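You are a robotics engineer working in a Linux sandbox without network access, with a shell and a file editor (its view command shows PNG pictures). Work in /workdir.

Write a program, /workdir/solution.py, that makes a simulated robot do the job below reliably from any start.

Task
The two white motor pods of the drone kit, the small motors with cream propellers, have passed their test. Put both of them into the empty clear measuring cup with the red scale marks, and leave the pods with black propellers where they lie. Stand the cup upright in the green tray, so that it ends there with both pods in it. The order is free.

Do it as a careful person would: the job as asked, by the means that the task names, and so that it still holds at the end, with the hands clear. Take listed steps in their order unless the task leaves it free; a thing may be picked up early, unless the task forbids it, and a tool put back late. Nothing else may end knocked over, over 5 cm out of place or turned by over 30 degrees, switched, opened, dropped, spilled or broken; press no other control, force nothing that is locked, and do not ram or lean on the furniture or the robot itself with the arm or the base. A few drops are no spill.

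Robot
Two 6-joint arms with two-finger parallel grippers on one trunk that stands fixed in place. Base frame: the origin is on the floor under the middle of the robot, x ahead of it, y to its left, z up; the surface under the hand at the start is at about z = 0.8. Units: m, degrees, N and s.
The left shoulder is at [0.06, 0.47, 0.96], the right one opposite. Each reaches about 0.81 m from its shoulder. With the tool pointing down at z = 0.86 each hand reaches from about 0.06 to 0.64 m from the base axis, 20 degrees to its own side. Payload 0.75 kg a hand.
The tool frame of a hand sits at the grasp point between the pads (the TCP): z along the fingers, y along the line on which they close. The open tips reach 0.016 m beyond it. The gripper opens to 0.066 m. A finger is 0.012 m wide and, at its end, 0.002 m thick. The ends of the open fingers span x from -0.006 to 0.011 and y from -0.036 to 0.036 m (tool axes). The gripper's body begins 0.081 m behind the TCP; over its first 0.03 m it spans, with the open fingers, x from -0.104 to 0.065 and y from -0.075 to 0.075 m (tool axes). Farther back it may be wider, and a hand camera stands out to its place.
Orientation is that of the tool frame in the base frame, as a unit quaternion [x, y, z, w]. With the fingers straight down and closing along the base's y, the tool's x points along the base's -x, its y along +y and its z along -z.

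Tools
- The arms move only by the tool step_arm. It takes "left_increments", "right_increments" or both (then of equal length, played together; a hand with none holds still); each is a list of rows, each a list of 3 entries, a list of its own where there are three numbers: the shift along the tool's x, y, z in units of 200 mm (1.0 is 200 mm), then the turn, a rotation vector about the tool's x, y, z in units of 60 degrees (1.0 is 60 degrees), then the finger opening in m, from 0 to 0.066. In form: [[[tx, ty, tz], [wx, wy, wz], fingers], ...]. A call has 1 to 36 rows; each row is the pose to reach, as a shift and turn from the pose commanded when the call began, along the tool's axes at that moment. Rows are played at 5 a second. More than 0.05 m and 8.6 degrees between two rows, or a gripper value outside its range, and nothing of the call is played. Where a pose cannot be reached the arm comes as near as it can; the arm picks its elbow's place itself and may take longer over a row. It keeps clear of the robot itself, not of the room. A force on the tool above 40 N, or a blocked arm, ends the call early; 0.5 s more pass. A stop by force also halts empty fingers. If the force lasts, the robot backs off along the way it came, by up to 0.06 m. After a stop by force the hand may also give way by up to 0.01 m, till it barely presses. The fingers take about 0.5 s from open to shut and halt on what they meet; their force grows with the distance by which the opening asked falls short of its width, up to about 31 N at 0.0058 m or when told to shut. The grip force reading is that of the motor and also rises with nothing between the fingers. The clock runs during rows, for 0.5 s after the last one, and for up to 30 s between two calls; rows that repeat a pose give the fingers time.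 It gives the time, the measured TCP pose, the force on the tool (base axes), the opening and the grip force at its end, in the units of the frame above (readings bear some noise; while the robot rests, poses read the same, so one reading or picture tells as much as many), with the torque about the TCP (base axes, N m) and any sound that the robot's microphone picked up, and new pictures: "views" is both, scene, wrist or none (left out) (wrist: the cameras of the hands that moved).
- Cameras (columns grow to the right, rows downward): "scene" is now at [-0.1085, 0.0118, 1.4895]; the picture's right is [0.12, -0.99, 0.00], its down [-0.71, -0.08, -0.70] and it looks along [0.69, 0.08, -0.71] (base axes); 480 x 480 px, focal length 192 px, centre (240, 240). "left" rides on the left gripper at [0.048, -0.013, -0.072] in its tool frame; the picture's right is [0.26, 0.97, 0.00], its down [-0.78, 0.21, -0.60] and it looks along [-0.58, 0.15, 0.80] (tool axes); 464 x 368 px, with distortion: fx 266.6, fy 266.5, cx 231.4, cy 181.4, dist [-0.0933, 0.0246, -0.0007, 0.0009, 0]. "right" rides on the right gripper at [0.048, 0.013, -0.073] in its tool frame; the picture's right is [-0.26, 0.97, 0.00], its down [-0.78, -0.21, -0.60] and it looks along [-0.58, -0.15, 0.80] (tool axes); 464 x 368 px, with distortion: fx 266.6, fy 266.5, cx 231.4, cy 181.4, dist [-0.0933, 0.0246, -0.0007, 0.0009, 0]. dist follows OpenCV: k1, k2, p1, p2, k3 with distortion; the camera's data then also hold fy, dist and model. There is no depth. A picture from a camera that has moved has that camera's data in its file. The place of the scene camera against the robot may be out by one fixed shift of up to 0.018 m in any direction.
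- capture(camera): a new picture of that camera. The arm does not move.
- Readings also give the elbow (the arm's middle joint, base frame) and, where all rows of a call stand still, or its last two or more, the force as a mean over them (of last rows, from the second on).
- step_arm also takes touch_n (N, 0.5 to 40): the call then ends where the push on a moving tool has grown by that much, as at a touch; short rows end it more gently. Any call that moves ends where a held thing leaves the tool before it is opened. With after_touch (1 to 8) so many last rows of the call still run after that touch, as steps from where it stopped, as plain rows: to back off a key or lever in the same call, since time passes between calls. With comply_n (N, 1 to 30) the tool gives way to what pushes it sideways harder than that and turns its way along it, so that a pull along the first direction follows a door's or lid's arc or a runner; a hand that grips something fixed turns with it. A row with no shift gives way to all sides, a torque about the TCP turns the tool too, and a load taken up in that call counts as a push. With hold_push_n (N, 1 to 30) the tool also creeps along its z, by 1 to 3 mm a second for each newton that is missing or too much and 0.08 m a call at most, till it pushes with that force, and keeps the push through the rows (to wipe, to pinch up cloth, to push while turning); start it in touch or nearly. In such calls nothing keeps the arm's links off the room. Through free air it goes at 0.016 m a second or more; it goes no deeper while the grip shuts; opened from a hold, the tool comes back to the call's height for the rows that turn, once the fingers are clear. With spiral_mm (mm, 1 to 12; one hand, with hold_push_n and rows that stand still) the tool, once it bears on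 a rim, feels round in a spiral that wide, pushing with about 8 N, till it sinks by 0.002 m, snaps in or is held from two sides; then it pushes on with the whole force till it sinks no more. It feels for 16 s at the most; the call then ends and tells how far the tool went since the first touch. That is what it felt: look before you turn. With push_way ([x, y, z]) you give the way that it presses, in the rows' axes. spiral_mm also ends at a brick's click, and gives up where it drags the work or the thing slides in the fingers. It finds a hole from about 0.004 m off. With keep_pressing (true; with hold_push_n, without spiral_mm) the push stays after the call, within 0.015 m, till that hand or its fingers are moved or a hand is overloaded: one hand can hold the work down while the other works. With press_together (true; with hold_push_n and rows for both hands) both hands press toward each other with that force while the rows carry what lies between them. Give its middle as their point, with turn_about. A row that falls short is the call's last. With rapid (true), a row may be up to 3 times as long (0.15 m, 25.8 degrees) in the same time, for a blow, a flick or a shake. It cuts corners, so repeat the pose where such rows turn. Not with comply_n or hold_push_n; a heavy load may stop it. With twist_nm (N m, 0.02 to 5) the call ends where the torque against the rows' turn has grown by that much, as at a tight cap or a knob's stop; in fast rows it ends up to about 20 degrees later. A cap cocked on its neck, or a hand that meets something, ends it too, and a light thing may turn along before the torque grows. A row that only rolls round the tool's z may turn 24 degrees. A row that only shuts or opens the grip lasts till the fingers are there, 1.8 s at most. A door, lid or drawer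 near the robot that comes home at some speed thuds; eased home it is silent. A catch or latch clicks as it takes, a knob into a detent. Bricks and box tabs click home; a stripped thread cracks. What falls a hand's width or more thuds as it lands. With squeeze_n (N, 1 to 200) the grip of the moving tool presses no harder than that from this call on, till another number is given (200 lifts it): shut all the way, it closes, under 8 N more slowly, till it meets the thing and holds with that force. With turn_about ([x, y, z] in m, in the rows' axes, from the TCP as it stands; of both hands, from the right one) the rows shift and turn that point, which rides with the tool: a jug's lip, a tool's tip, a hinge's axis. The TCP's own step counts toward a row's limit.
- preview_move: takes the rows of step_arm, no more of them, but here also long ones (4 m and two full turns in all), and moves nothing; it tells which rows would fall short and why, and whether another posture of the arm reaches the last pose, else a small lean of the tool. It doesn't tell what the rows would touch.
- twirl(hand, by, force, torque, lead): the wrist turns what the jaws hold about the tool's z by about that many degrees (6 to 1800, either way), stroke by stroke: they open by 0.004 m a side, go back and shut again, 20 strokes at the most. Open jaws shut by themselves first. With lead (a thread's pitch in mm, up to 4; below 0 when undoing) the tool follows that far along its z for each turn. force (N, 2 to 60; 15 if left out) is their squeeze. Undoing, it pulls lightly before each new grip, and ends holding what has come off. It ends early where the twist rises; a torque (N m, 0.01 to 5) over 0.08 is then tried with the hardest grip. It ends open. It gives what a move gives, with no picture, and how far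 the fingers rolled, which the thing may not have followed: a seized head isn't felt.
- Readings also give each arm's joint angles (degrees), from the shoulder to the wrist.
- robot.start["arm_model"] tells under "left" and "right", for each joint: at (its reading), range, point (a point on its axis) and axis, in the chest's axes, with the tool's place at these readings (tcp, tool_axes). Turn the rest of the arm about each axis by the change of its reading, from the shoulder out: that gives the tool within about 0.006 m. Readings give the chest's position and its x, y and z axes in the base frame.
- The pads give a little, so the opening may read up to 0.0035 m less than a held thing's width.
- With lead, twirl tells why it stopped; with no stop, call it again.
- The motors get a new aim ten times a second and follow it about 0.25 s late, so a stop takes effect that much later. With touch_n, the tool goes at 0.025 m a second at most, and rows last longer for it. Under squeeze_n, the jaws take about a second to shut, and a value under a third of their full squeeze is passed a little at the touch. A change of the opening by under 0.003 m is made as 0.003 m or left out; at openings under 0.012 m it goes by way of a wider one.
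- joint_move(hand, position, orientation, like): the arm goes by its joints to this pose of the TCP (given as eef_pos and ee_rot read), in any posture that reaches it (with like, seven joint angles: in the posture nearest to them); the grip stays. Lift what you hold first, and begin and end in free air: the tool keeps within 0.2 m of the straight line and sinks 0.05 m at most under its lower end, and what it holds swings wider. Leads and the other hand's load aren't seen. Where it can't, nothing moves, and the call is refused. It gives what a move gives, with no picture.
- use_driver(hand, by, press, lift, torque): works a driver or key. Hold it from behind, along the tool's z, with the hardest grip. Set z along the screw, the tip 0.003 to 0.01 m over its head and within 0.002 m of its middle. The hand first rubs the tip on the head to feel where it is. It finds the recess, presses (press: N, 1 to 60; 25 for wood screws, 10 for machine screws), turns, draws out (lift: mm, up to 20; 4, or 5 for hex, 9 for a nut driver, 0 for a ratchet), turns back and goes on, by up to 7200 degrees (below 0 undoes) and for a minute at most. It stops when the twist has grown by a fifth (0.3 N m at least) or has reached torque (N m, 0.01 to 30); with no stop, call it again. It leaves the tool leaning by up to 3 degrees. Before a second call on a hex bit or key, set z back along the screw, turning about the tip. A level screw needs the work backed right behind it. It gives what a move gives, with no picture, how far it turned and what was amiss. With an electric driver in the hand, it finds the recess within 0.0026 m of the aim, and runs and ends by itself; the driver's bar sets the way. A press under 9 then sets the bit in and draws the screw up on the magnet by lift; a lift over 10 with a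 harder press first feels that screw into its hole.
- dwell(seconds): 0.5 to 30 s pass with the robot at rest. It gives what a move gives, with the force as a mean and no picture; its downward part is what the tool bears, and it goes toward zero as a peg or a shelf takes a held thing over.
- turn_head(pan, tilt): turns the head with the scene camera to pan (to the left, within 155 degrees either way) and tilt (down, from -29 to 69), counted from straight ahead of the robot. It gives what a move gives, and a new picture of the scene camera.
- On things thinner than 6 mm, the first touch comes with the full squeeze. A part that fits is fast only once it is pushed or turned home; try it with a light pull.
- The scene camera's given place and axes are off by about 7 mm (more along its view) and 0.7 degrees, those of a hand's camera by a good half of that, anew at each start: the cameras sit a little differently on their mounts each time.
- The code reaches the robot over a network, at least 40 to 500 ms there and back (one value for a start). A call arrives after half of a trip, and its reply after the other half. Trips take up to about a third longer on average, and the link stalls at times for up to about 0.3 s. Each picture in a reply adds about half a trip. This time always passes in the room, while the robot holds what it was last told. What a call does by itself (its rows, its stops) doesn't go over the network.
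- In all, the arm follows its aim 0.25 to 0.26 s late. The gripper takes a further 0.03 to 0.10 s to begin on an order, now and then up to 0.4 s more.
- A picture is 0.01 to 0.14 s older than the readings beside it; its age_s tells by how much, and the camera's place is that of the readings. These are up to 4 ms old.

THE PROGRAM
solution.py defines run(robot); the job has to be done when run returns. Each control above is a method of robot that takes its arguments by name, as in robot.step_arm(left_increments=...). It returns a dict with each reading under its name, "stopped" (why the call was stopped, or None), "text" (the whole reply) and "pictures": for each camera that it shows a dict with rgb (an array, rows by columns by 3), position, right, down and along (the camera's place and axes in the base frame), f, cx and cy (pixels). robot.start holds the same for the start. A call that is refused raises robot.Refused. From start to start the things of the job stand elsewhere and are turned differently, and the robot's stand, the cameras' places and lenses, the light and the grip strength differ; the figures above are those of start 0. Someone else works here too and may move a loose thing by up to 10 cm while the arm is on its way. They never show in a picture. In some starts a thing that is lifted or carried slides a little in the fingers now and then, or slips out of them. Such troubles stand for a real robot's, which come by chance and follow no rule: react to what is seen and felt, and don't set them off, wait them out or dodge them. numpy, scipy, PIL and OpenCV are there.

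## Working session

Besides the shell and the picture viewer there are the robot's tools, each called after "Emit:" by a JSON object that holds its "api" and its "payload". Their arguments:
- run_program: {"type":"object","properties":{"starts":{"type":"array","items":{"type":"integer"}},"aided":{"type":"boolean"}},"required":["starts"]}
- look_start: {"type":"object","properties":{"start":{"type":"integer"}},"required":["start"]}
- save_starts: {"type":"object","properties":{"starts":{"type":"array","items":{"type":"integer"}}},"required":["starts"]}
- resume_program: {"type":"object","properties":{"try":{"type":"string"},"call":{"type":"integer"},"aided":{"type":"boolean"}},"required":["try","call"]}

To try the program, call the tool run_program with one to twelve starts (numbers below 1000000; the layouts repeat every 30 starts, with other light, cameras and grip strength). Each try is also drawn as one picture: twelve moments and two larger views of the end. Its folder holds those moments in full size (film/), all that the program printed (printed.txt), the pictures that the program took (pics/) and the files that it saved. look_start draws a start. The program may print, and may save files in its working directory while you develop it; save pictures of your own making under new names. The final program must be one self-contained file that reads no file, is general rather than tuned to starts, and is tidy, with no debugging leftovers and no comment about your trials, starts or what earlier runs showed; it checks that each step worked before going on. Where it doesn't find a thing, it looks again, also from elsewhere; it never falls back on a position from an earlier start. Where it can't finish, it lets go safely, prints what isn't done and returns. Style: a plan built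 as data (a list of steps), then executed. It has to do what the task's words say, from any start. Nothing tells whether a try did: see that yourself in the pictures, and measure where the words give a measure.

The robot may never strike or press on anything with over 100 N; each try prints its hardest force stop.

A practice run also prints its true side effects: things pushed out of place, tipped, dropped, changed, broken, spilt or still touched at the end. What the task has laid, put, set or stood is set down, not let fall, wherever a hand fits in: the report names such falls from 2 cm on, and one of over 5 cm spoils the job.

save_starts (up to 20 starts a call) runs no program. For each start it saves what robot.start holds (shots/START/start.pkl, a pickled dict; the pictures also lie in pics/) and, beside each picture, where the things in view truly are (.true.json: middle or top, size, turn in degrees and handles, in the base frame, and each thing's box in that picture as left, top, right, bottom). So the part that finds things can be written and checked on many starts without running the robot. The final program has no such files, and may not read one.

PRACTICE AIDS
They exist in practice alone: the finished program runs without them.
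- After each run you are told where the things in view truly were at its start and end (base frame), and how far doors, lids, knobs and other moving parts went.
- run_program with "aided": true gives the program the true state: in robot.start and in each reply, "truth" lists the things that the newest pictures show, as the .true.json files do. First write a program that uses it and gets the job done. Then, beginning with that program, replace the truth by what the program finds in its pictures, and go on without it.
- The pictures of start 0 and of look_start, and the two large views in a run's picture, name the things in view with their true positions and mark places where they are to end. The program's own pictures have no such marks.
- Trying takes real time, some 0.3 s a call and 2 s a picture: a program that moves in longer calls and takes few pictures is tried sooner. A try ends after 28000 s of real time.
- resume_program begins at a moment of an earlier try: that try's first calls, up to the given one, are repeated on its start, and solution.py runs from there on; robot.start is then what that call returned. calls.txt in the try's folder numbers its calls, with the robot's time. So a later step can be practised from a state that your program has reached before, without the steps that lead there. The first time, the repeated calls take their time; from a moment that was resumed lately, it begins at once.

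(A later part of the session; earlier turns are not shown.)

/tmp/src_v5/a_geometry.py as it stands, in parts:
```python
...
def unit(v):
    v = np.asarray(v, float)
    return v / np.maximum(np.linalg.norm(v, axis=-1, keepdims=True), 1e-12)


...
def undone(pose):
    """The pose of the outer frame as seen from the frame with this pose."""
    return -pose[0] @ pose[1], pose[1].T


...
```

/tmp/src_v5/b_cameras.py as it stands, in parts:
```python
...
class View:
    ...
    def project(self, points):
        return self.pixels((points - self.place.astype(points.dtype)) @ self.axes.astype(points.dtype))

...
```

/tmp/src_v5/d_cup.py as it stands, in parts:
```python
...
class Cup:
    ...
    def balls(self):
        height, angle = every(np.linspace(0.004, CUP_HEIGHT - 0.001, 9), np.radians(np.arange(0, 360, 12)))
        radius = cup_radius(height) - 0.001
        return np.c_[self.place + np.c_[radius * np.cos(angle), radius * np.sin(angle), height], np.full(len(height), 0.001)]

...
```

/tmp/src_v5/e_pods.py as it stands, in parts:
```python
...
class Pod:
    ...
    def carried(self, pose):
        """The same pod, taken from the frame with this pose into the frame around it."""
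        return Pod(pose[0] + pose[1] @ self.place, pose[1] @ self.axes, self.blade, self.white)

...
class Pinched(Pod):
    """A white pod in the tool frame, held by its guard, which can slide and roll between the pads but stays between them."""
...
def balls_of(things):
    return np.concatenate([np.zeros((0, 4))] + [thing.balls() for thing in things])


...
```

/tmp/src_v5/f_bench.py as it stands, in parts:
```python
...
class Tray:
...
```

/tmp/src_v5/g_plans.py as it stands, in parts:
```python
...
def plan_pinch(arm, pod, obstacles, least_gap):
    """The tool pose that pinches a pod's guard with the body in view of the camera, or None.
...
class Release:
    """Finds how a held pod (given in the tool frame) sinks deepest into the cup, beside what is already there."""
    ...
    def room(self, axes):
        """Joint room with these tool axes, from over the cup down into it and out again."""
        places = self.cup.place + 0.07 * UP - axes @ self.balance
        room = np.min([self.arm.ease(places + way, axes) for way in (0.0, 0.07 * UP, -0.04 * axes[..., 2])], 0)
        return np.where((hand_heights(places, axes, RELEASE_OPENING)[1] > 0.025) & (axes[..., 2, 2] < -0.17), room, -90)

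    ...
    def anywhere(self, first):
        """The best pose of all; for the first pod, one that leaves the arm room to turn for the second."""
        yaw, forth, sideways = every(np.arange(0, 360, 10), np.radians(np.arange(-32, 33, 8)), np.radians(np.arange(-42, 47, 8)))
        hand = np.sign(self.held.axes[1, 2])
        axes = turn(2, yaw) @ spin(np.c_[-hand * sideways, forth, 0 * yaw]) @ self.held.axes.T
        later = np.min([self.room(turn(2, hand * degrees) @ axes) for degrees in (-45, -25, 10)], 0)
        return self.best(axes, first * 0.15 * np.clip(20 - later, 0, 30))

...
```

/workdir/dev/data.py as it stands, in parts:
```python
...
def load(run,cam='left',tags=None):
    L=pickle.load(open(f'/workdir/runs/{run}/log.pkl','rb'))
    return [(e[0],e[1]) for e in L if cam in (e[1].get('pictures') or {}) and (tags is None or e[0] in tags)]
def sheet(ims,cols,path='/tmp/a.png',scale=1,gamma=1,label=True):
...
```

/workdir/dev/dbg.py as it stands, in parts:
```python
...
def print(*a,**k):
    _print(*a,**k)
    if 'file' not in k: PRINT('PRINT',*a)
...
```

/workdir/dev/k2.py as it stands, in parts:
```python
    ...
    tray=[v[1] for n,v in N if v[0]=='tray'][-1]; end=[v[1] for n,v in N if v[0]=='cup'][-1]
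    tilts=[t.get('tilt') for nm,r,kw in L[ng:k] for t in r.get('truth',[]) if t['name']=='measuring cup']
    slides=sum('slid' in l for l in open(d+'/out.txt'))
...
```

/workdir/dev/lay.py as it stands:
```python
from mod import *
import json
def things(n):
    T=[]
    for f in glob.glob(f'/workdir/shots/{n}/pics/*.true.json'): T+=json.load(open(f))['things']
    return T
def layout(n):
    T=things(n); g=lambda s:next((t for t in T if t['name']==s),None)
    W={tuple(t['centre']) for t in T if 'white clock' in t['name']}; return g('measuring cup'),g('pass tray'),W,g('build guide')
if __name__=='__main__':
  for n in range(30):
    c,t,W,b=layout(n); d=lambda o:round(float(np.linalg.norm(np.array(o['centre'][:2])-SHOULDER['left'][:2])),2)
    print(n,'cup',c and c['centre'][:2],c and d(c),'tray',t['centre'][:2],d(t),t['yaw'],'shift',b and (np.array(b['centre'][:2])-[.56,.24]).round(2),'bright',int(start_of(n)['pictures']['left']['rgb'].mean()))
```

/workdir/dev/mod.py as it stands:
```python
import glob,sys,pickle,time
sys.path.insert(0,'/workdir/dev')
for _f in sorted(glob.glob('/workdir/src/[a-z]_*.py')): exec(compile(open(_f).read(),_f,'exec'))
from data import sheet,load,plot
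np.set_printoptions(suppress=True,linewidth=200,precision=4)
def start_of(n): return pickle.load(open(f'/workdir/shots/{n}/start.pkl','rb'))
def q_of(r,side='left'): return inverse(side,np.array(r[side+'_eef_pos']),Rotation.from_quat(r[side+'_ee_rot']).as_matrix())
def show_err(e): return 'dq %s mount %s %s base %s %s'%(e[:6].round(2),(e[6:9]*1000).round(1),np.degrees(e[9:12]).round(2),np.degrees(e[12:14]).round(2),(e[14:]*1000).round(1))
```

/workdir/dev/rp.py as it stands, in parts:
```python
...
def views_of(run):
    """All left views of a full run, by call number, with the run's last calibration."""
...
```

```bash
cd /workdir; cat src/e_pods.py
```

```text
# ---------------------------------------------------------------- the pods
# A pod's frame has its origin at the propeller's hub, z along the shaft and x toward the middle of the guard.

GUARD_RADIUS, GUARD_LEVEL, GUARD_SPAN, BLADE_LEVEL, SLEEVE_LEVEL = 0.034, 0.002, 55.0, -0.0015, -0.028
POD_MIDDLE, POD_BALANCE = np.array([0.015, 0.0, -0.0185]), np.array([0.003, 0.0, -0.018])
BODY = np.array([[-39, 3.9], [-36, 4.6], [-31, 5.1], [-26, 5.4], [-20, 5.5], [-15, 5.7], [-11, 3.7], [-7, 3.7]]) / 1000
LEAST_HELD = 0.2


def guard_arc(degrees):
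    a = np.radians(degrees)
    return np.stack([GUARD_RADIUS * np.cos(a), GUARD_RADIUS * np.sin(a), GUARD_LEVEL + 0 * a], -1)


def struts(count):
    t = np.linspace(0.08, 0.96, count)[:, None]
    curve = np.hstack([(1 - t) ** 3, 3 * t * (1 - t) ** 2, 3 * t * t * (1 - t), t ** 3]) @ np.array(
        [[3.2, 6.2, -18.8], [11.3, 9.2, -14.4], [26.0, 14.1, -18.4], [30.0, 15.4, 1.2]]) / 1000
    return [curve, curve * [1, -1, 1]]


def sections(line, width, depth, across=(0.1, 1.0, 0.2)):
    """Elliptic cross-sections along a line: the middle and two half axes of each."""
    way = unit(np.gradient(line, axis=0))
    second = unit(np.cross(way, across))
    return np.stack([line, np.cross(second, way) * np.reshape(width, (-1, 1)), second * np.reshape(depth, (-1, 1))], 1)


def guard_sections():
    arc = sections(guard_arc(np.linspace(1 - GUARD_SPAN, GUARD_SPAN - 1, 23)), 0.0016, 0.0007, UP)
    return np.concatenate([arc] + [sections(line, 0.0011, 0.0011) for line in struts(11)])


def body_sections():
    level = np.linspace(-0.036, -0.013, 10)
    radius = np.interp(level, BODY[:6, 0], BODY[:6, 1])
    hub = [[-0.001 * UP, 0.0027 * np.eye(3)[n], 0.0027 * np.eye(3)[n - 1]] for n in range(3)]
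    return np.concatenate([sections(level[:, None] * UP, radius, radius), hub])


def clamp_sections(toward):
    """The black band round the body, on the side that faces this way."""
    a = np.arctan2(toward[1], toward[0]) + np.radians(np.linspace(-60, 60, 9))
    return sections(np.c_[0.0058 * np.cos(a), 0.0058 * np.sin(a), -0.0227 + 0 * a], 0.0006, 0.0006, UP)


def blade_sections(degrees):
    out = np.linspace(0.006, 0.027, 7)
    width = np.interp(out, [0.006, 0.013, 0.02, 0.027], [0.003, 0.0043, 0.0041, 0.0028])
    blade = sections(np.c_[out, 0 * out, BLADE_LEVEL + 0 * out], width, 0.0005, [0.0, 0.96, -0.28])
    return np.concatenate([blade @ turn(2, degrees + half).T for half in (0, 180)])


def pod_balls(blade):
    """The pod as small balls (x, y, z, radius); the first 25 are the guard's arc, the last 16 the propeller."""
    out = np.r_[np.linspace(-0.0283, -0.005, 8), np.linspace(0.005, 0.0283, 8)]
    parts = [(guard_arc(np.linspace(-GUARD_SPAN, GUARD_SPAN, 25)), 0.0012), (np.concatenate(struts(13)), 0.0012),
             (BODY[:, :1] * UP, BODY[:, 1]), (-0.001 * UP[None], 0.0026),
             (out[:, None] * turn(2, blade)[:, 0] + BLADE_LEVEL * UP, 0.0022)]
    return np.concatenate([np.c_[middles, np.broadcast_to(radius, len(middles))] for middles, radius in parts])


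def climb(score, spread, rounds, count=96):
    """Random search, from zeros, for the few numbers with the best score."""
    chance, mean, scatter = np.random.default_rng(0), np.zeros(len(spread)), np.diag(np.square(spread))
    for _ in range(rounds):
        tries = chance.multivariate_normal(mean, scatter, count, method="eigh")
        best = tries[np.argsort(-score(tries))[:count // 8]]
        scatter, mean = 0.45 * scatter + 0.55 * (best - mean).T @ (best - mean) / len(best), best.mean(0)
    return mean


@lru_cache(28)
def dark_and_pale(view, blur):
    """Two measures of each pixel: one high for black things, one high for white and cream things."""
    r, g, b = np.moveaxis(view.rgb.astype(np.float32), -1, 0)
    tones = np.stack([-np.log(0.1 * r + 0.4 * g + 0.5 * b + 10), 1.6 * np.log(r + 20) - 0.6 * np.log(b + 20)], -1)
    return cv2.GaussianBlur(tones, (0, 0), 0.55 * blur)


class Pod:
    """A motor pod: its pose, the angle of its propeller, its colour and how well its guard showed."""

    def __init__(self, place, axes, blade=0.0, white=None):
        self.place, self.axes, self.blade, self.white, self.score = place, axes, blade, white, 0.0

    def at(self, local):
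        return self.place + local @ self.axes.T

    def balls(self):
        balls = pod_balls(self.blade)
        return np.c_[self.at(balls[:, :3]), balls[:, 3]]

    def copy(self):
        return Pod(self.place, self.axes, self.blade, self.white)

    def carried(self, pose):
        """The same pod, taken from the frame with this pose into the frame around it."""
        return Pod(pose[0] + pose[1] @ self.place, pose[1] @ self.axes, self.blade, self.white)

    def nudged(self, by):
        axes = self.axes @ spin(by[..., 3:] / 0.025)
        return self.at(POD_MIDDLE) + by[..., :3] - axes @ POD_MIDDLE, axes

    def keep_near(self, spread, point=None):
        """A penalty for poses away from this one, and a stiffer one for moving a point that is held."""
        marks = np.array([[0.0, 0.0, -0.035], [0.02, 0.028, 0.0], [0.02, -0.028, 0.0]])
        if point is not None:
            marks = np.r_[marks, [(point - self.place) @ self.axes] * 6]
        start = self.at(marks)

        def penalty(places, axes):
            moved = np.linalg.norm(places[:, None] + marks @ flipped(axes) - start, axis=-1)
            return 0.008 * np.log1p((moved / spread) ** 2).sum(1)
        return penalty

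    def outline(self, view, parts, blur):
        """Points just outside and just inside both edges of each cross-section, as this view sees it."""
        ray = parts[:, 0] - (view.place - self.place) @ self.axes
        across = unit(np.cross(unit(np.cross(parts[:, 1], parts[:, 2])), ray))
        half = np.hypot((across * parts[:, 1]).sum(1), (across * parts[:, 2]).sum(1))
        pixel = blur * np.linalg.norm(ray, axis=1) / view.focal[0]
        inside, outside = np.maximum(half - pixel, 0), np.maximum(half, 0.6 * pixel) + pixel
        return (parts[:, 0] + np.stack([-outside, -inside, inside, outside])[..., None] * across).astype(np.float32)

    def matcher(self, views, parts, pale, blur):
        """A function that tells for many nudges how well these parts then stand out from their background."""
        outlines = [self.outline(view, parts, blur).reshape(-1, 3) for view in views]

        def match(by):
            places, axes = self.nudged(by)
            total, count = 0.0, 0.0
            for view, outline in zip(views, outlines):
                local = outline @ (flipped(axes) @ view.axes).astype(np.float32)
                local += ((places - view.place) @ view.axes)[:, None]
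                uv = view.pixels(local).reshape(len(by), 4, -1, 2)
                tones = sample(dark_and_pale(view, blur), uv)
                tone = np.where(pale, tones[..., 1], tones[..., 0])
                a, b = np.tanh(2 * (tone[:, 1] - tone[:, 0])), np.tanh(2 * (tone[:, 2] - tone[:, 3]))
                seen = view.sees(uv[:, 0]) & view.sees(uv[:, 3])
                total, count = total + ((a + b + 2 * np.minimum(a, b)) / 4 * seen).mean(1), count + seen.mean(1)
            return total / (0.75 * count + 0.25 * max(count.max(), 0.4 * len(views)))
        return match

    def shows(self, views, parts, pale):
        return float(self.matcher(views, parts, pale, 1)(np.zeros((1, 6)))[0])

    def parts(self):
        parts = guard_sections()
        guard = len(parts)
        if self.white is not None:
            parts = np.concatenate([parts, body_sections(), blade_sections(self.blade)])
        return parts, (np.arange(len(parts)) >= guard) & bool(self.white)

    def fit(self, views, blurs=(2, 1), penalty=lambda places, axes: 0.0):
        for blur in blurs:
            match = self.matcher(views, *self.parts(), blur)
            by = climb(lambda by: match(by) - penalty(*self.nudged(by)), [0.0006 * blur] * 6,
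                       7 if len(views) > 3 else 16)
            self.place, self.axes = self.nudged(by)
        self.score = self.shows(views, guard_sections(), False)
        return self

    def is_clear(self, views):
        """Whether guard, body and propeller all show where this pose puts them."""
        rest = self.shows(views, body_sections(), self.white) + self.shows(views, blade_sections(self.blade), self.white)
        return self.score > 0.2 and rest > 0.3 and self.score + rest > 0.65

    def overlaps(self, other):
        if np.linalg.norm(self.place - other.place) < 0.006:
            return True
        return (cKDTree(other.balls()[:, :3]).query(self.balls()[:60, :3])[0] < 0.003).mean() > 0.35

    def find_blade(self, views, white, angles):
        """The best of these propeller angles for a pod of this colour, and how well it shows."""
        scores = [self.shows(views, blade_sections(angle), white) for angle in angles]
        return float(angles[np.argmax(scores)]), max(scores)

    def find_colour(self, views):
        found = {white: self.find_blade(views, white, np.arange(-90, 90, 6)) for white in (True, False)}
        self.white = max(found, key=lambda white: found[white][1] + self.shows(views, body_sections(), white))
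        self.blade, _ = self.find_blade(views, self.white, found[self.white][0] + np.arange(-4, 5, 2))


class Pinched(Pod):
    """A white pod in the tool frame, held by its guard, which can slide and roll between the pads but stays between them."""

    SLACK = np.array([0.0015, 0.0004, 0.001, 0.002, 0.003])

    def __init__(self, pod):
        degrees = np.arange(-GUARD_SPAN, GUARD_SPAN + 1)
        arc = pod.at(guard_arc(degrees))
        nearest = np.argmin(np.abs(arc[:, 0]) + 0.3 * np.abs(arc[:, 2] - TIP + 0.003))
        flatten = spin(np.cross(pod.axes[:, 2], [0.0, np.sign(pod.axes[1, 2]), 0.0]))
        super().__init__(arc[nearest] * [1, 0, 1] + flatten @ (pod.place - arc[nearest]), flatten @ pod.axes, pod.blade, True)
        self.pinched = degrees[nearest]

    def nudged(self, by):
        pivot, tangent = self.at(guard_arc(self.pinched)), self.axes @ turn(2, self.pinched)[:, 1]
        swing = spin(by[..., 3:4] / 0.03 * np.eye(3)[1]) @ spin(by[..., 4:5] / 0.03 * tangent)
        return pivot + by[..., :3] + swing @ (self.place - pivot), swing @ self.axes

    def follow(self, view):
        """Take the pose that a view, given in the tool frame, shows, if it shows the pod at all."""
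        body, total = body_sections(), np.zeros(5)
        parts = [(guard_sections(), False, 2), (clamp_sections((view.place - self.place) @ self.axes), False, 2),
                 (body[:-3], True, 2), (body[-3:], True, 1)]
        for blur in (5, 3, 1.7, 1):
            matchers = [(self.matcher([view], part, pale, blur), weight / 7) for part, pale, weight in parts]

            def match(by):
                return sum(weight * matcher(by) for matcher, weight in matchers)
            total += climb(lambda by: match(total + by) - 0.03 * np.log1p(((total + by) / self.SLACK) ** 2).sum(1),
                           self.SLACK * blur / 3.5, 9, 160)
        self.score = float(match(total[None])[0])
        if self.score > LEAST_HELD:
            self.place, self.axes = self.nudged(total)


def balls_of(things):
    return np.concatenate([np.zeros((0, 4))] + [thing.balls() for thing in things])


def stands_out(tone, size):
    """By how much things narrower than size pixels rise above what is around them."""
    return cv2.morphologyEx(tone, cv2.MORPH_TOPHAT, cv2.getStructuringElement(cv2.MORPH_ELLIPSE, (size, size)))


def thin_dark_lines(view):
    return np.clip((stands_out(dark_and_pale(view, 1)[..., 0], 7) - 0.06) / 0.4, 0, 1)


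def pod_clues(view, known):
    """How much each pixel looks like a guard and like a white body; what belongs to known pods is played down."""
    clues = np.dstack([thin_dark_lines(view), np.clip(stands_out(dark_and_pale(view, 2)[..., 1], 23) / 0.9, 0, 1)])
    return np.where(view.cover(balls_of(known), 0.001)[..., None], np.minimum(clues, np.float32(0.3)), clues)


def guess_pods(views, low, high, known, white, chance):
    """Likely poses of pods in a box: arcs through places that look dark and thin from all sides, with a white body if asked."""
    step = 0.0013
    grid = np.stack(np.meshgrid(*[np.arange(a, b, step, np.float32) for a, b in zip(low, high)], indexing="ij"), -1)
    total, seen = 0.0, np.float32(0)
    for view in views:
        uv = view.project(grid)
        visible = view.sees(uv)[..., None]
        total, seen = total + visible * sample(pod_clues(view, known), uv), seen + visible
    lines, bodies = np.moveaxis(total / np.maximum(seen + 0.3, 0.5 * len(views) + 1), -1, 0)
    thickest = ndimage.maximum_filter(lines, 3)
    peaks = np.flatnonzero(lines >= thickest - 0.04)
    points = grid.reshape(-1, 3)[peaks[np.argsort(-lines.ravel()[peaks])[:1500]]]
    lines, bodies = np.pad(np.maximum(lines, thickest - 0.15) ** 2, 1), np.pad(white * 0.5 * bodies ** 2, 1)

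    def value(volume, spots):
        index = np.clip(np.rint((spots - low) / step).astype(int) + 1, 0, np.array(volume.shape) - 1)
        return volume[index[..., 0], index[..., 1], index[..., 2]]

    pairs = cKDTree(points).query_pairs(0.054, output_type="ndarray")
    a, b = points[pairs[chance.permutation(len(pairs))[:200000]].T]
    half = np.linalg.norm(b - a, axis=1) / 2
    a, b, half = (v[half > 0.018][:40000] for v in (a, b, half))
    y = unit(b - a)
    first, swing = unit(np.cross(y, chance.normal(size=y.shape))), np.radians(np.arange(0, 360, 15))[:, None, None]
    x = np.cos(swing) * first + np.sin(swing) * np.cross(y, first)
    hubs = (a + b) / 2 - x * np.sqrt(GUARD_RADIUS ** 2 - half ** 2)[:, None]
    x, y, hubs = x.reshape(-1, 3), np.broadcast_to(y, x.shape).reshape(-1, 3), hubs.reshape(-1, 3)
    for degrees, keep in (([-14, 0, 14], 30000), (np.linspace(-40, 40, 15), 1500)):
        score = sum(value(lines, hubs + along * x + across * y) for along, across, _ in guard_arc(np.array(degrees)))
        shaft = (SLEEVE_LEVEL - GUARD_LEVEL) * np.cross(x, y)
        score = score / len(degrees) + np.maximum(value(bodies, hubs + shaft), value(bodies, hubs - shaft))
        x, y, hubs = (v[np.argsort(-score)[:keep]] for v in (x, y, hubs))
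    turns = np.array([turn(2, degrees) @ turn(0, flip) for degrees in range(-24, 25, 4) for flip in (0, 180)])
    axes = (np.stack([x, y, np.cross(x, y)], -1)[:, None] @ turns).reshape(-1, 3, 3)
    places = np.repeat(hubs, len(turns), 0) - GUARD_LEVEL * axes[..., 2]
    score = sum(value(lines, places + axes @ point) for point in guard_sections()[:, 0]) / len(guard_sections())
    score += 0.5 * value(bodies, places + SLEEVE_LEVEL * axes[..., 2])
    score[places[:, 2] + np.minimum(axes[:, 2, 2] * BODY[0, 0], 0) < TABLE - 0.004] = 0
    guesses = []
    while len(guesses) < 12 and len(score) and score.max() > 0:
        best = np.argmax(score)
        guesses.append(Pod(places[best], axes[best]))
        score[(np.linalg.norm(places - places[best], axis=1) < 0.008) & (angle_between(axes, axes[best]) < 22)] = 0
    return guesses


def confirm_pods(views, guesses, known):
    """Those guesses that turn out to be further pods."""
    pods = list(known)
    for pod in sorted((guess.fit(views, (2,)) for guess in guesses), key=lambda pod: -pod.score):
        if pod.score > 0.1 and not any(pod.overlaps(other) for other in pods):
            pod.fit(views, (1,)).find_colour(views)
            if pod.fit(views, (1.5, 1)).is_clear(views) and not any(pod.overlaps(other) for other in pods):
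                pods.append(pod)
    return pods[len(known):]


def recognise_pods(views, expected):
    """The pods that show about where they are expected."""
    return confirm_pods(views, [Pod(pod.place, pod.axes).fit(views, (4, 3)) for pod in expected], [])


def detect_pods(views, middle, half, levels, known, most=4):
    """Further pods within a box, apart from those already known."""
    low, high = np.r_[middle[:2] - half, TABLE + levels[0]], np.r_[middle[:2] + half, TABLE + levels[1]]
    pods, chance, misses = [], np.random.default_rng(0), 0
    while misses < 3 and len(pods) < most:
        found = confirm_pods(views, guess_pods(views, low, high, known + pods, misses != 1, chance), known + pods)
        pods, misses = pods + found, misses + (not found)
    return sorted(pods, key=lambda pod: -pod.score)[:max(most, 0)]
```

```bash
cd /workdir/dev; cat > k8.py <<'E'
# release quality with the cup at its start place vs. standing in the tray
from mod import *
import lay
class R: start=start_of(0)
arm=Arm(R,'left')
N=pickle.load(open('../runs/020_start37/eye.pkl','rb'))['notes']; pods0=[v[2] for n,v in N if v[0]=='pods at' and v[2]][0]
b0=np.array(lay.layout(7)[3]['centre']); E=pickle.load(open('../runs/020_start37/eye.pkl','rb'))
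for n in range(int(sys.argv[1]),30,2):
    c,t,W,b=lay.layout(n); sh=np.array(b['centre'])-b0 if b else np.zeros(3); sh[2]=0
    pods=[Pod(p['place']+sh,p['axes'],p['blade'],p['white']) for p in pods0]; W=sorted((p for p in pods if p.white),key=lambda p:p.place[0])
    held=[]
    for i,p in enumerate(W):
        pin=plan_pinch(arm,p,balls_of([q for q in pods if q not in W[:i+1]]),.0005) or plan_pinch(arm,p,balls_of([q for q in pods if q not in W[:i+1]]),-.003)
        held.append(Pinched(p.carried(undone(pin))))
    out=[]
    for tag,pl in (('cup',np.r_[c['centre'][:2],.8] if c else None),('tray',np.r_[t['centre'][:2],.803])):
        if pl is None: out.append(tag+' ?'); continue
        cup=Cup(pl,1); cont=[]; s=tag+' d %.2f'%np.linalg.norm((pl-SHOULDER['left'])[:2]); ob=Tray(np.r_[t['centre'][:2],.8],t['yaw'],1).balls()
        try:
            for h in held:
                R_=Release(arm,h,cup,cont,ob); P,T=R_.anywhere(not cont); p=h.carried((P,T))
                s+=' | mid %s up %.2f room %2.0f'%(((p.at(POD_MIDDLE)-pl)*1000).round(),p.axes[2,2],R_.room(T))
                if not cont:
                    # settle: like the logged first pods
                    x=unit(p.axes[:,0]*[1,1,0]); z=unit(UP-.1*x); x=unit(x-z*(x@z)); A=np.array([x,np.cross(z,x),z]).T
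                    p=Pod(pl+np.array([0,0,.082])-.0125*x*[1,1,0],A,p.blade,True)
                cont.append(p)
        except Trouble as e: s+=' XX'
        out.append(s)
    print(n,'  ##  '.join(out),flush=True)
E
(python k8.py 0 > /tmp/k8a & python k8.py 1 > /tmp/k8b; wait); cat /tmp/k8a /tmp/k8b | sort -n | sed 's/  */ /g'
```

```text
0 cup d 0.32 | mid [ 1. 3. 67.] up 0.97 room 27 | mid [ 0. 13. 83.] up 0.88 room 20 ## tray d 0.64 | mid [ 1. -2. 67.] up 0.97 room 22 | mid [-14. -2. 87.] up 0.91 room 15
1 cup d 0.39 | mid [-1. 2. 67.] up 0.97 room 33 | mid [-2. 2. 80.] up 0.97 room 27 ## tray d 0.63 | mid [-5. 6. 67.] up 0.96 room 31 | mid [ 3. 0. 80.] up 0.97 room 12
2 cup d 0.54 | mid [ 2. -1. 67.] up 0.97 room 32 | mid [ 3. 0. 80.] up 0.97 room 17 ## tray d 0.61 | mid [ 2. -2. 67.] up 0.97 room 28 | mid [ 3. -1. 80.] up 0.97 room 12
3 cup d 0.30 | mid [ 1. 3. 67.] up 0.97 room 18 | mid [ 2. 14. 85.] up 0.82 room 12 ## tray d 0.68 | mid [ 2. -2. 67.] up 0.97 room 19 | mid [-13. -4. 87.] up 0.91 room 13
4 cup d 0.50 | mid [ 3. -1. 67.] up 0.97 room 35 | mid [ 3. 1. 80.] up 0.97 room 20 ## tray d 0.70 | mid [ 3. 1. 67.] up 0.97 room 14 | mid [ 2. 2. 79.] up 0.97 room 24
5 cup d 0.41 | mid [ 1. 3. 67.] up 0.97 room 33 | mid [-0. 12. 80.] up 0.88 room 19 ## tray d 0.52 | mid [ 1. -2. 67.] up 0.97 room 35 | mid [ 3. -1. 80.] up 0.97 room 16
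6 cup d 0.37 | mid [ 1. 3. 67.] up 0.97 room 29 | mid [-1. 3. 80.] up 0.97 room 21 ## tray d 0.54 | mid [ 2. -2. 67.] up 0.97 room 32 | mid [ 3. -1. 80.] up 0.97 room 14
7 cup d 0.37 | mid [ 1. 3. 67.] up 0.97 room 28 | mid [-1. 12. 81.] up 0.88 room 17 ## tray d 0.65 | mid [ 2. 1. 67.] up 0.97 room 24 | mid [ 3. 1. 79.] up 0.97 room 17
8 cup d 0.46 | mid [ 2. -2. 67.] up 0.97 room 37 | mid [ 1. -12. 77.] up 0.96 room 19 ## tray d 0.58 | mid [ 1. -3. 67.] up 0.97 room 34 | mid [ -5. -14. 82.] up 0.92 room 14
9 cup d 0.38 | mid [ 0. 2. 67.] up 0.97 room 26 | mid [-3. 11. 80.] up 0.88 room 19 ## tray d 0.68 | mid [ 3. -1. 67.] up 0.97 room 14 | mid [ 3. 1. 80.] up 0.97 room 14
10 cup d 0.58 | mid [ 1. 3. 67.] up 0.97 room 16 | mid [-1. 3. 80.] up 0.97 room 22 ## tray d 0.61 | mid [ 2. -2. 67.] up 0.97 room 29 | mid [ 3. -1. 80.] up 0.97 room 13
11 cup d 0.46 | mid [ 1. -3. 67.] up 0.97 room 37 | mid [ -6. -11. 77.] up 0.96 room 19 ## tray d 0.74 | mid [ 3. -1. 67.] up 0.97 room 18 | mid [ -8. -12. 86.] up 0.84 room 18
12 cup d 0.51 | mid [ 1. -2. 67.] up 0.97 room 34 | mid [ 3. -1. 79.] up 0.97 room 12 ## tray d 0.66 | mid [ 2. -1. 67.] up 0.97 room 26 | mid [ 3. -1. 81.] up 0.97 room 10
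13 cup d 0.43 | mid [ 1. -3. 67.] up 0.97 room 34 | mid [ -4. -11. 77.] up 0.96 room 13 ## tray d 0.71 | mid [-8. 3. 68.] up 0.96 room 9 | mid [ 3. 2. 80.] up 0.97 room 9
14 cup d 0.51 | mid [ 1. 3. 67.] up 0.97 room 25 | mid [-2. 12. 80.] up 0.88 room 14 ## tray d 0.52 | mid [ 1. 2. 67.] up 0.97 room 24 | mid [-0. 3. 80.] up 0.97 room 19
15 cup d 0.59 | mid [ 1. -2. 67.] up 0.97 room 33 | mid [ -4. -16. 81.] up 0.93 room 16 ## tray d 0.73 | mid [ 3. -1. 67.] up 0.97 room 20 | mid [ 3. 0. 81.] up 0.97 room 10
16 cup d 0.54 | mid [ 2. -1. 67.] up 0.97 room 30 | mid [ 3. -1. 79.] up 0.97 room 9 ## tray d 0.68 | mid [-7. 1. 67.] up 0.96 room 4 | mid [ 3. 2. 79.] up 0.97 room 13
17 cup d 0.41 | mid [ 1. 3. 67.] up 0.97 room 31 | mid [-0. 12. 80.] up 0.88 room 20 ## tray d 0.57 | mid [ 2. 2. 67.] up 0.97 room 19 | mid [ 0. 7. 81.] up 0.96 room 11
18 cup d 0.46 | mid [ 1. 3. 67.] up 0.97 room 27 | mid [-2. 12. 80.] up 0.88 room 18 ## tray d 0.54 | mid [ 1. -2. 67.] up 0.97 room 35 | mid [ 3. -1. 80.] up 0.97 room 10
19 cup d 0.38 | mid [ 1. -2. 67.] up 0.97 room 36 | mid [ 1. -12. 76.] up 0.97 room 7 ## tray d 0.64 | mid [-4. 7. 68.] up 0.96 room 31 | mid [ 3. -1. 80.] up 0.97 room 5
20 cup d 0.38 | mid [ 1. 3. 67.] up 0.97 room 27 | mid [ 1. 11. 82.] up 0.88 room 18 ## tray d 0.62 | mid [ 2. -2. 67.] up 0.97 room 25 | mid [ 2. -2. 81.] up 0.97 room 13
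22 cup d 0.47 | mid [ 1. 2. 67.] up 0.97 room 30 | mid [ 0. 6. 80.] up 0.96 room 13 ## tray d 0.54 | mid [ 1. -3. 67.] up 0.97 room 32 | mid [ -5. -14. 82.] up 0.92 room 18
24 cup d 0.47 | mid [ 1. 2. 67.] up 0.97 room 24 | mid [-0. 3. 80.] up 0.97 room 25 ## tray d 0.62 | mid [ 1. -2. 67.] up 0.97 room 30 | mid [ 2. -2. 81.] up 0.97 room 11
26 cup d 0.52 | mid [ 2. -2. 67.] up 0.97 room 34 | mid [ 2. -14. 79.] up 0.93 room 6 ## tray d 0.59 | mid [ 2. -2. 67.] up 0.97 room 25 | mid [ 3. -1. 80.] up 0.97 room 9
28 cup d 0.61 | mid [ 2. -2. 67.] up 0.97 room 24 | mid [ 2. -2. 81.] up 0.97 room 6 ## tray d 0.69 | mid [ 3. -1. 67.] up 0.97 room 24 | mid [ 3. 1. 80.] up 0.97 room 14Traceback (most recent call last):
  File "/workdir/dev/k8.py", line 16, in <module>
    for tag,pl in (('cup',np.r_[c['centre'][:2],.8] if c else None),('tray',np.r_[t['centre'][:2],.803])):
                                                                                  ~^^^^^^^^^^
TypeError: 'NoneType' object is not subscriptable
```

```bash
cd /workdir/runs; for d in 019* 020* 021* 025*; do echo -n "$d: "; grep -E " cup \[.*lately" $d/out.txt | sed -E 's/.*cup \[[^]]*\] ([0-9.]+) lately.*/\1/' | cut -c1-4 | tr '\n' ' '; echo -n " | "; grep -E "confirm" $d/out.txt | awk '{print substr($4,1,4)}' | tr '\n' ' '; grep "## moved" $d/out.txt | head -1 | cut -c1-80;  done | sed 's/measuring cup//'; sed -n 1,270p ../src/b_cameras.py
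```

```text
019_start31: 0.78 0.70 0.70 0.46  | 0.98 1 0.95 0.86 1 0.96 0.93 0.87    ## moved 157  [0.383, 0.244, 0.84] [0.384, 0.244, 0.877] 0
019_start32: 0.79 0.79 0.79 0.45  | 0.96 0.99 0.86 1 1 0.98 0.89 0.82    ## moved 183  [0.402, 0.048, 0.84] [0.402, 0.048, 0.874] 0
019_start33: 0.75 0.71 0.69 0.27  | 0.98 0.99 0.99 0.95 0.94 0.96 1 1 0.93 0.83    ## moved 210  [0.24, 0.231, 0.84] [0.241, 0.231, 0.876] 0
019_start35: 0.83 0.81 0.75 0.55  | 0.98 1 0.99 0.96 1 0.85 0.84 1    ## moved 154  [0.322, 0.159, 0.84] [0.323, 0.159, 0.877] 0
019_start36: 0.51 0.76 0.76 0.72 0.75 0.46  | 0.99 0.98 0.97 0.62 0.63 1 0.91 0.96 0.70    ## moved 25  [0.288, 0.18, 0.84] [0.318, 0.17, 0.84] 0
019_start43: 0.81 0.73 0.73 0.44  | 0.89 0.98 0.98 0.99 0.99 1 0.85 0.93 0.87    ## moved 166  [0.233, 0.079, 0.841] [0.233, 0.081, 0.873] 1
020_start37: 0.81 0.75 0.82 0.37  | 0.99 0.99 0.91 0.81 1 0.87 0.98 0.80    ## moved 181  [0.353, 0.25, 0.841] [0.353, 0.25, 0.877] 1
020_start38: 0.83 0.79 0.80 0.59  | 0.98 0.98 0.94 0.80 1 0.99 0.94 0.85    ## moved 183  [0.418, 0.187, 0.84] [0.417, 0.188, 0.873] 0
020_start39: 0.73 0.68 0.67 0.36  | 0.99 0.99 0.90 0.94 0.98 0.87 0.93 0.76    ## moved 197  [0.394, 0.281, 0.84] [0.395, 0.281, 0.876] 0
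020_start40: 0.84 0.84 0.81 0.45  | 1 0.97 0.98 0.91 0.99 1 0.80 0.99 0.84    ## moved 202  [0.415, 0.01, 0.841] [0.415, 0.01, 0.874] 0
020_start47: 0.82 0.80 0.78 0.43  | 0.91 0.99 0.99 0.99 0.98 0.98 0.97 0.82    ## moved 162  [0.306, 0.142, 0.84] [0.306, 0.142, 0.876] 0
020_start48: 0.84 0.81 0.81 0.81  | 0.98 1 0.99 0.95 1 0.94 0.97 1 0.75 0.97 1 0.90 020_start49: 0.80 0.76 0.75 0.41  | 0.98 0.99 0.97 0.97 0.93 0.92 0.82 0.88    ## moved 163  [0.28, 0.162, 0.84] [0.279, 0.164, 0.878] 0
020_start50: 0.83 0.75 0.74 0.45  | 0.99 0.99 0.98 0.95 0.94 0.89 0.90 0.87 0.73    ## moved 164  [0.276, 0.161, 0.84] [0.278, 0.161, 0.876] 0
021_start51: 0.58 0.60 0.58 0.49 0.57  | 0.99 0.99 0.98 0.92 0.98 0.98 0.68 0.81 021_start52: 0.83 0.79 0.73 0.53  | 0.99 0.99 0.98 0.96 1 0.88 0.94 0.79 021_start53: 0.84 0.85 0.83 0.47  | 0.98 1 0.98 1 1 0.99 0.93 0.76 021_start54: 0.61 0.83 0.81 0.81 0.57  | 0.99 0.98 0.93 0.89 1 0.87 1 0.96 021_start55: 0.84 0.80 0.79 0.33  | 0.98 0.99 0.99 0.98 0.91 0.89 1 0.92 021_start56: 0.81 0.81 0.81 0.46  | 0.99 1 0.99 0.95 1 0.89 0.98 0.81 021_start57: 0.84 0.84 0.83 0.51  | 0.95 0.99 0.99 0.96 0.99 0.99 0.96 0.84 025_start1: 0.82 0.78 0.76 0.73 0.47  | 0.98 0.99 0.95 0.92 0.99 0.97 0.95 0.89 0.93 0.87    ## moved 197  [0.383, 0.245, 0.84] [0.383, 0.244, 0.873] 1
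025_start2: 0.85 0.80 0.77 0.38  | 0.97 0.99 0.94 0.98 0.96 0.92 0.91 0.89    ## moved 232  [0.4, 0.049, 0.841] [0.402, 0.05, 0.879] 0
025_start5: 0.80 0.79 0.79 0.53  | 1 0.94 0.85 0.97 0.99 0.99 0.97 0.90    ## moved 221  [0.323, 0.161, 0.84] [0.323, 0.162, 0.874] 0
025_start6: 0.78 0.76 0.76 0.57  | 0.96 0.98 0.89 0.99 0.92 0.86 0.93 0.75    ## moved 195  [0.289, 0.18, 0.84] [0.29, 0.18, 0.874] 0
025_start8: 0.79 0.75 0.75 0.29 0.39 0.37 0.35  | 0.97 0.98 0.99 0.88 1 0.98 0.87 0.88    ## moved 258  [0.418, 0.187, 0.841] [0.416, 0.189, 0.867] 32
025_start9: 0.80 0.72 0.66 0.43  | 0.99 0.99 0.94 0.81 0.85 0.95 0.79 0.84    ## moved 218  [0.395, 0.281, 0.841] [0.396, 0.282, 0.876] 1


# ---------------------------------------------------------------- cameras

def camera_axes(picture):
    u, _, vt = np.linalg.svd(np.stack([picture["right"], picture["down"], picture["along"]], 1))
    return u @ vt


class View:
    """One picture with its lens and its best known pose."""

    def __init__(self, picture):
        self.rgb = np.ascontiguousarray(picture["rgb"][..., :3]).astype(np.uint8)
        self.focal = np.array([picture["f"], picture.get("fy", picture["f"])], float)
        self.centre = np.array([picture["cx"], picture["cy"]], float)
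        self.dist = np.array(picture.get("dist", np.zeros(5)), float)
        self.place, self.axes = np.array(picture["position"], float), camera_axes(picture)
        self.free = np.ones(self.rgb.shape[:2], np.uint8)

    def pixels(self, local):
        depth = np.maximum(local[..., 2], 2e-3)
        x, y = local[..., 0] / depth, local[..., 1] / depth
        k1, k2, p1, p2 = self.dist[:4].tolist()
        r2 = np.minimum(x * x + y * y, 2.2)
        gain = 1 + r2 * (k1 + r2 * k2)
        (fx, fy), (cx, cy), gain = self.focal.tolist(), self.centre.tolist(), gain + 2 * (p1 * y + p2 * x)
        return np.stack([(x * gain + p2 * r2) * fx + cx, (y * gain + p1 * r2) * fy + cy], -1)

    def project(self, points):
        return self.pixels((points - self.place.astype(points.dtype)) @ self.axes.astype(points.dtype))

    def local_rays(self, uv):
        lens = np.array([[self.focal[0], 0, self.centre[0]], [0, self.focal[1], self.centre[1]], [0, 0, 1]])
        flat = cv2.undistortPointsIter(np.asarray(uv, float).reshape(-1, 1, 2), lens, self.dist, None, None,
                                       (3, 20, 1e-9)).reshape(-1, 2)
        return np.c_[flat, np.ones(len(flat))]

    def on_plane(self, uv, height=TABLE):
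        rays = self.local_rays(uv) @ self.axes.T
        return self.place + rays * ((self.place[2] - height) / np.maximum(-rays[:, 2:], 1e-3))

    def sees(self, uv):
        """Whether these pixels are in the picture and not hidden by the fingers."""
        rows, columns = self.free.shape
        u, v = np.rint(uv[..., 0]).astype(int), np.rint(uv[..., 1]).astype(int)
        inside = (u >= 1) & (v >= 1) & (u < columns - 1) & (v < rows - 1)
        return inside & (self.free[np.clip(v, 0, rows - 1), np.clip(u, 0, columns - 1)] > 0)

    def cover(self, balls, margin):
        """A mask of the pixels behind these balls (x, y, z, radius)."""
        mask = np.zeros(self.free.shape, np.uint8)
        sizes = (balls[:, 3] + margin) * self.focal[0] / np.linalg.norm(balls[:, :3] - self.place, axis=1)
        for (u, v), size in zip(self.project(balls[:, :3]), sizes):
            cv2.circle(mask, (round(u), round(v)), round(size + 0.5), 1, -1)
        return mask

    def hide(self, balls):
        self.free &= 1 - self.cover(balls, 0.003)
        return self


def sample(image, uv):
    """Bilinear lookup at any array of pixels."""
    flat = np.asarray(uv, np.float32).reshape(-1, 2)
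    padded = np.zeros((-(-len(flat) // 1024) * 1024, 2), np.float32)
    padded[:len(flat)] = flat
    out = cv2.remap(image, padded.reshape(-1, 1024, 2), None, cv2.INTER_LINEAR, borderMode=cv2.BORDER_REPLICATE)
    return out.reshape((-1,) + image.shape[2:])[:len(flat)].reshape(uv.shape[:-1] + image.shape[2:])


def table_grid(middle, half, step, height=TABLE):
    g = np.arange(-half, half + step / 2, step)
    x, y = np.meshgrid(middle[0] - g, middle[1] - g, indexing="ij")
    return np.stack([x, y, np.full_like(x, height)], -1)


def table_features(view):
    """Small marks on the table, described as seen from straight above."""
    rise = view.place[2] - TABLE
    step = float(np.clip(rise / 270, 0.0006, 0.0012))
    ahead = view.axes[:2, 2] / max(-view.axes[2, 2], 0.7)
    grid = table_grid(view.place[:2] + 0.5 * rise * ahead, min(1.5 * rise, 0.42), step)
    uv = view.project(grid)
    offset = grid - view.place
    distance = np.linalg.norm(offset, axis=-1)
    usable = view.sees(uv) & (rise > 0.45 * distance) & (offset @ view.axes[:, 2] > 0.3 * distance)
    flat = cv2.remap(view.rgb, uv.astype(np.float32), None, cv2.INTER_CUBIC, borderMode=cv2.BORDER_REPLICATE)
    grey = cv2.cvtColor(flat, cv2.COLOR_RGB2GRAY)
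    sift = cv2.SIFT_create(nfeatures=1800, contrastThreshold=0.01)
    found = sift.detect(grey, cv2.erode(usable.astype(np.uint8), np.ones((11, 11))))
    found = list({(round(k.pt[0]), round(k.pt[1])): k for k in found if k.size < 14}.values())
    if len(found) < 10:
        return None
    for k in found:
        k.angle = 0
    found, looks = sift.compute(grey, found)
    at = np.array([k.pt for k in found]) - 0.25
    spots = grid[0, 0] - step * np.c_[at[:, 1], at[:, 0], np.zeros(len(at))]
    around = sample(cv2.medianBlur(flat, 11), at).astype(float)
    on_mat = around[:, 2] > 1.05 * around[:, :2].max(1)
    return view.local_rays(view.project(spots)), looks, on_mat


class Eye:
    """A hand camera that learns its mount and the arm's joint offsets from what it sees."""

    SPREAD = np.r_[0.01, 0.7, 0.7, 3.0, 3.0, 3.0, [0.003] * 3, np.radians([0.3] * 3), np.radians([0.3] * 2), 0.002]
    WOBBLE = np.r_[[0.0004] * 3, np.radians([0.08] * 3)]

    def __init__(self, side, start):
        self.side = side
        model, picture = start["arm_model"][side], start["pictures"][side]
        place, axes = forward(side, np.delete(model["at"], 2))
        self.mount_place = axes.T @ (np.array(picture["position"]) - place)
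        self.mount_axes = axes.T @ camera_axes(picture)
        self.errors = np.zeros(len(self.SPREAD))
        self.views, self.keys, self.pairs = [], [], []

    def mount(self, errors=None):
        errors = self.errors if errors is None else errors
        return self.mount_place + errors[6:9], spin(errors[9:12]) @ self.mount_axes

    def tool_pose(self, q, errors=None):
        """Where the tool truly is when the joints read q."""
        errors = self.errors if errors is None else errors
        place, axes = forward(self.side, q + errors[:6])
        lean = spin([errors[12], errors[13], 0.0])
        return (place - SHOULDER[self.side]) @ lean.T + SHOULDER[self.side] + errors[14] * UP, lean @ axes

    def joints_for(self, place, axes):
        """The joint readings at which the tool truly has this pose."""
        lean = spin([self.errors[12], self.errors[13], 0.0])
        place = (place - self.errors[14] * UP - SHOULDER[self.side]) @ lean + SHOULDER[self.side]
        return inverse(self.side, place, lean.T @ axes) - self.errors[:6]

    def camera_pose(self, q, errors=None):
        place, axes = self.tool_pose(q, errors)
        offset, mount = self.mount(errors)
        return place + axes @ offset, axes @ mount

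    def add(self, picture, opening, learn):
        view = View(picture)
        axes = view.axes @ self.mount_axes.T
        q = inverse(self.side, view.place - axes @ self.mount_place, axes)
        view.q, view.opening, view.correction = q, opening, np.zeros(6)
        view.place, view.axes = self.camera_pose(q)
        self.mask_fingers(view)
        self.views.append(view)
        if learn:
            self.link(view)
        return view

    def from_tool(self, view):
        """The same view with its pose given in the tool frame."""
        local = copy.copy(view)
        local.place, local.axes = self.mount()
        return local

    def mask_fingers(self, view):
        offset, mount = self.mount()
        for corners in finger_corners(view.opening):
            for a, b in zip(corners, corners[1:]):
                ring = np.concatenate([a, b])
                dense = (ring[:, None] + (ring[None] - ring[:, None])[None] * np.linspace(0, 1, 6)[:, None, None, None])
                local = (dense.reshape(-1, 3) - offset) @ mount
                local = local[local[:, 2] > 0.004]
                if len(local) > 2:
                    uv = np.clip(view.pixels(local), -3000, 3000)
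                    cv2.fillConvexPoly(view.free, cv2.convexHull(np.rint(uv).astype(np.int32)), 0)

    def link(self, view):
        """Match the view's table marks with those of the most helpful earlier views."""
        view.marks = table_features(view)
        if view.marks is None:
            return
        here = self.spots(view)
        near = sorted(self.keys, key=lambda k: np.linalg.norm(np.median(self.spots(k), 0) - np.median(here, 0)))
        for other in near[:7]:
            there = self.spots(other)
            a, b = view.marks[1], other.marks[1]
            cost = (a * a).sum(1)[:, None] + (b * b).sum(1) - 2 * a @ b.T
            apart = (here * here).sum(1)[:, None] + (there * there).sum(1) - 2 * here @ there.T
            cost[apart > (0.06 if len(self.pairs) < 10 else 0.025) ** 2] = 1e9
            two = np.argpartition(cost, 1, axis=1)[:, :2]
            best, second = np.take_along_axis(cost, two, 1).T
            i = np.flatnonzero((best < 0.6 * second) & (best < 320 ** 2))
            if len(i) < 12:
                continue
            _, agree = cv2.findHomography(here[i, :2], there[two[i, 0], :2], cv2.RANSAC, 0.0025)
            if agree is None or agree.sum() < 12:
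                continue
            i = i[agree[:, 0] > 0]
            i = i[np.linspace(0, len(i) - 1, min(len(i), 90)).astype(int)]
            j = two[i, 0]
            self.pairs.append((len(self.keys), self.keys.index(other), view.marks[0][i], other.marks[0][j],
                               view.marks[2][i] & other.marks[2][j]))
        self.keys.append(view)

    @staticmethod
    def spots(view):
        rays = view.marks[0] @ view.axes.T
        return view.place + rays * ((view.place[2] - TABLE) / -rays[:, 2:])

    def calibrate(self):
        """Choose the errors, and a small correction for each view, with which matched marks fall together."""
        if not self.pairs:
            return
        q = np.array([k.q for k in self.keys])
        ends = [np.concatenate([np.full(len(p[2]), p[n]) for p in self.pairs]) for n in (0, 1)]
        rays = [np.concatenate([p[n] for p in self.pairs]) for n in (2, 3)]
        on_mat = np.concatenate([p[4] for p in self.pairs])
        share = np.concatenate([np.full(len(p[2]), min(1.0, 15.0 / len(p[2]))) for p in self.pairs])

        def landing(places, axes, end):
            ray = np.einsum("nij,nj->ni", axes[ends[end]], rays[end])
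            slope, rise = ray[:, :2] / np.maximum(-ray[:, 2:], 0.05), places[ends[end], 2:] - TABLE
            return places[ends[end], :2] + slope * rise, slope, rise[:, 0] * np.sqrt(1 + (slope ** 2).sum(1))

        def misfit(a, b):
            gap, parallax = a[0] - b[0], a[1] - b[1]
            way, lever = unit(parallax), np.linalg.norm(parallax, axis=1)
            noise = 0.00005 + 0.0006 * (a[2] + b[2])
            along = (gap * way).sum(1) - np.where(on_mat, 0.0, 0.002) * lever
            return np.r_[(gap[:, 0] * way[:, 1] - gap[:, 1] * way[:, 0]) / noise,
                         along / np.hypot(noise, lever * np.where(on_mat, 0.0002, 0.02))]

        def shifted(pose, by):
            return pose[0] + by[..., :3], spin(by[..., 3:]) @ pose[1]

        errors, own = self.errors.copy(), np.array([k.correction for k in self.keys])
        rows = np.arange(2 * len(share))
        for width in (30, 10, 4, 2, 1.5, 1.5) if len(self.keys) < 6 else (6, 2, 1.5):
            modelled = self.camera_pose(q, errors)
            pose = shifted(modelled, own)
            a, b = landing(*pose, 0), landing(*pose, 1)
            r = misfit(a, b)
            weight = np.tile(share, 2) / (1 + (r / width) ** 2)
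            slope = 0
            for n, nudge in enumerate(np.eye(6) * 1e-6):
                near = shifted(pose, nudge)
                for end, changed in enumerate((misfit(landing(*near, 0), b), misfit(a, landing(*near, 1)))):
                    slope = slope + coo_matrix(((changed - r) * 1e6, (rows, 6 * np.tile(ends[end], 2) + n)),
                                               shape=(len(r), own.size)).tocsr()
            chain = []
            for nudge in np.diag(self.SPREAD * 1e-3):
                near = self.camera_pose(q, errors + nudge)
                chain.append(np.c_[near[0] - modelled[0], spin_of(near[1] @ flipped(modelled[1]))].ravel() * 1e3)
            chain = np.c_[np.array(chain).T, np.diag(np.tile(self.WOBBLE, len(q)))]
            normal = chain.T @ (slope.T @ slope.multiply(weight[:, None])).toarray() @ chain
            scaled = np.r_[errors / self.SPREAD, (own / self.WOBBLE).ravel()]
            scaled -= np.linalg.solve(normal + np.eye(len(scaled)), chain.T @ (slope.T @ (weight * r)) + scaled)
            errors, own = scaled[:len(errors)] * self.SPREAD, scaled[len(errors):].reshape(-1, 6) * self.WOBBLE
        self.errors = errors
        for view, correction in zip(self.keys, own):
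            view.correction = correction
        for view in self.views:
            view.place, view.axes = shifted(self.camera_pose(view.q), view.correction)


# Cross-sections of a finger: distance back from the tip, half width, inner and outer face.
FINGER = np.array([[0.0, 0.006, 0.0, 0.002], [0.048, 0.0235, 0.003, 0.021],
                   [0.052, 0.025, 0.003, 0.0255], [0.067, 0.031, 0.004, 0.026], [0.097, 0.022, 0.006, 0.027]])
TIP = 0.016


def finger_corners(opening):
    """For each finger and cross-section the four corners, in the tool frame."""
    return np.array([[[[sx * half, side * (opening / 2 + face), TIP - back] for sx in (-1, 1) for face in (inner, outer)]
                      for back, half, inner, outer in FINGER] for side in (-1, 1)])
```

```bash
cd /workdir/dev; cat > k9.py <<'E'
from rp import *
ims=[];lab=[]
for run in sys.argv[1:]:
    N=pickle.load(open(f'../runs/{run}/eye.pkl','rb'))['notes']; n,v=[(n,v) for n,v in N if v[0]=='cup'][-1]
    E,V=views_of(run); ks=[k for k in V if k<=n][-5:]
    for k in ks:
        u=V[k].project(v[1]+[0,0,.04]).round().astype(int); im=np.pad(V[k].rgb,((100,100),(100,100),(0,0)))[u[1]+10:u[1]+190,u[0]+10:u[0]+190]
        ims.append(cv2.resize(im,None,fx=1.6,fy=1.6,interpolation=cv2.INTER_CUBIC)); lab.append(run[-2:]+' %d'%k)
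sheet(ims,5,label=lab,gamma=.8,scale=1)
E
python k9.py 020_start39 021_start55 020_start37 021_start52
```

```text
(no output)
```

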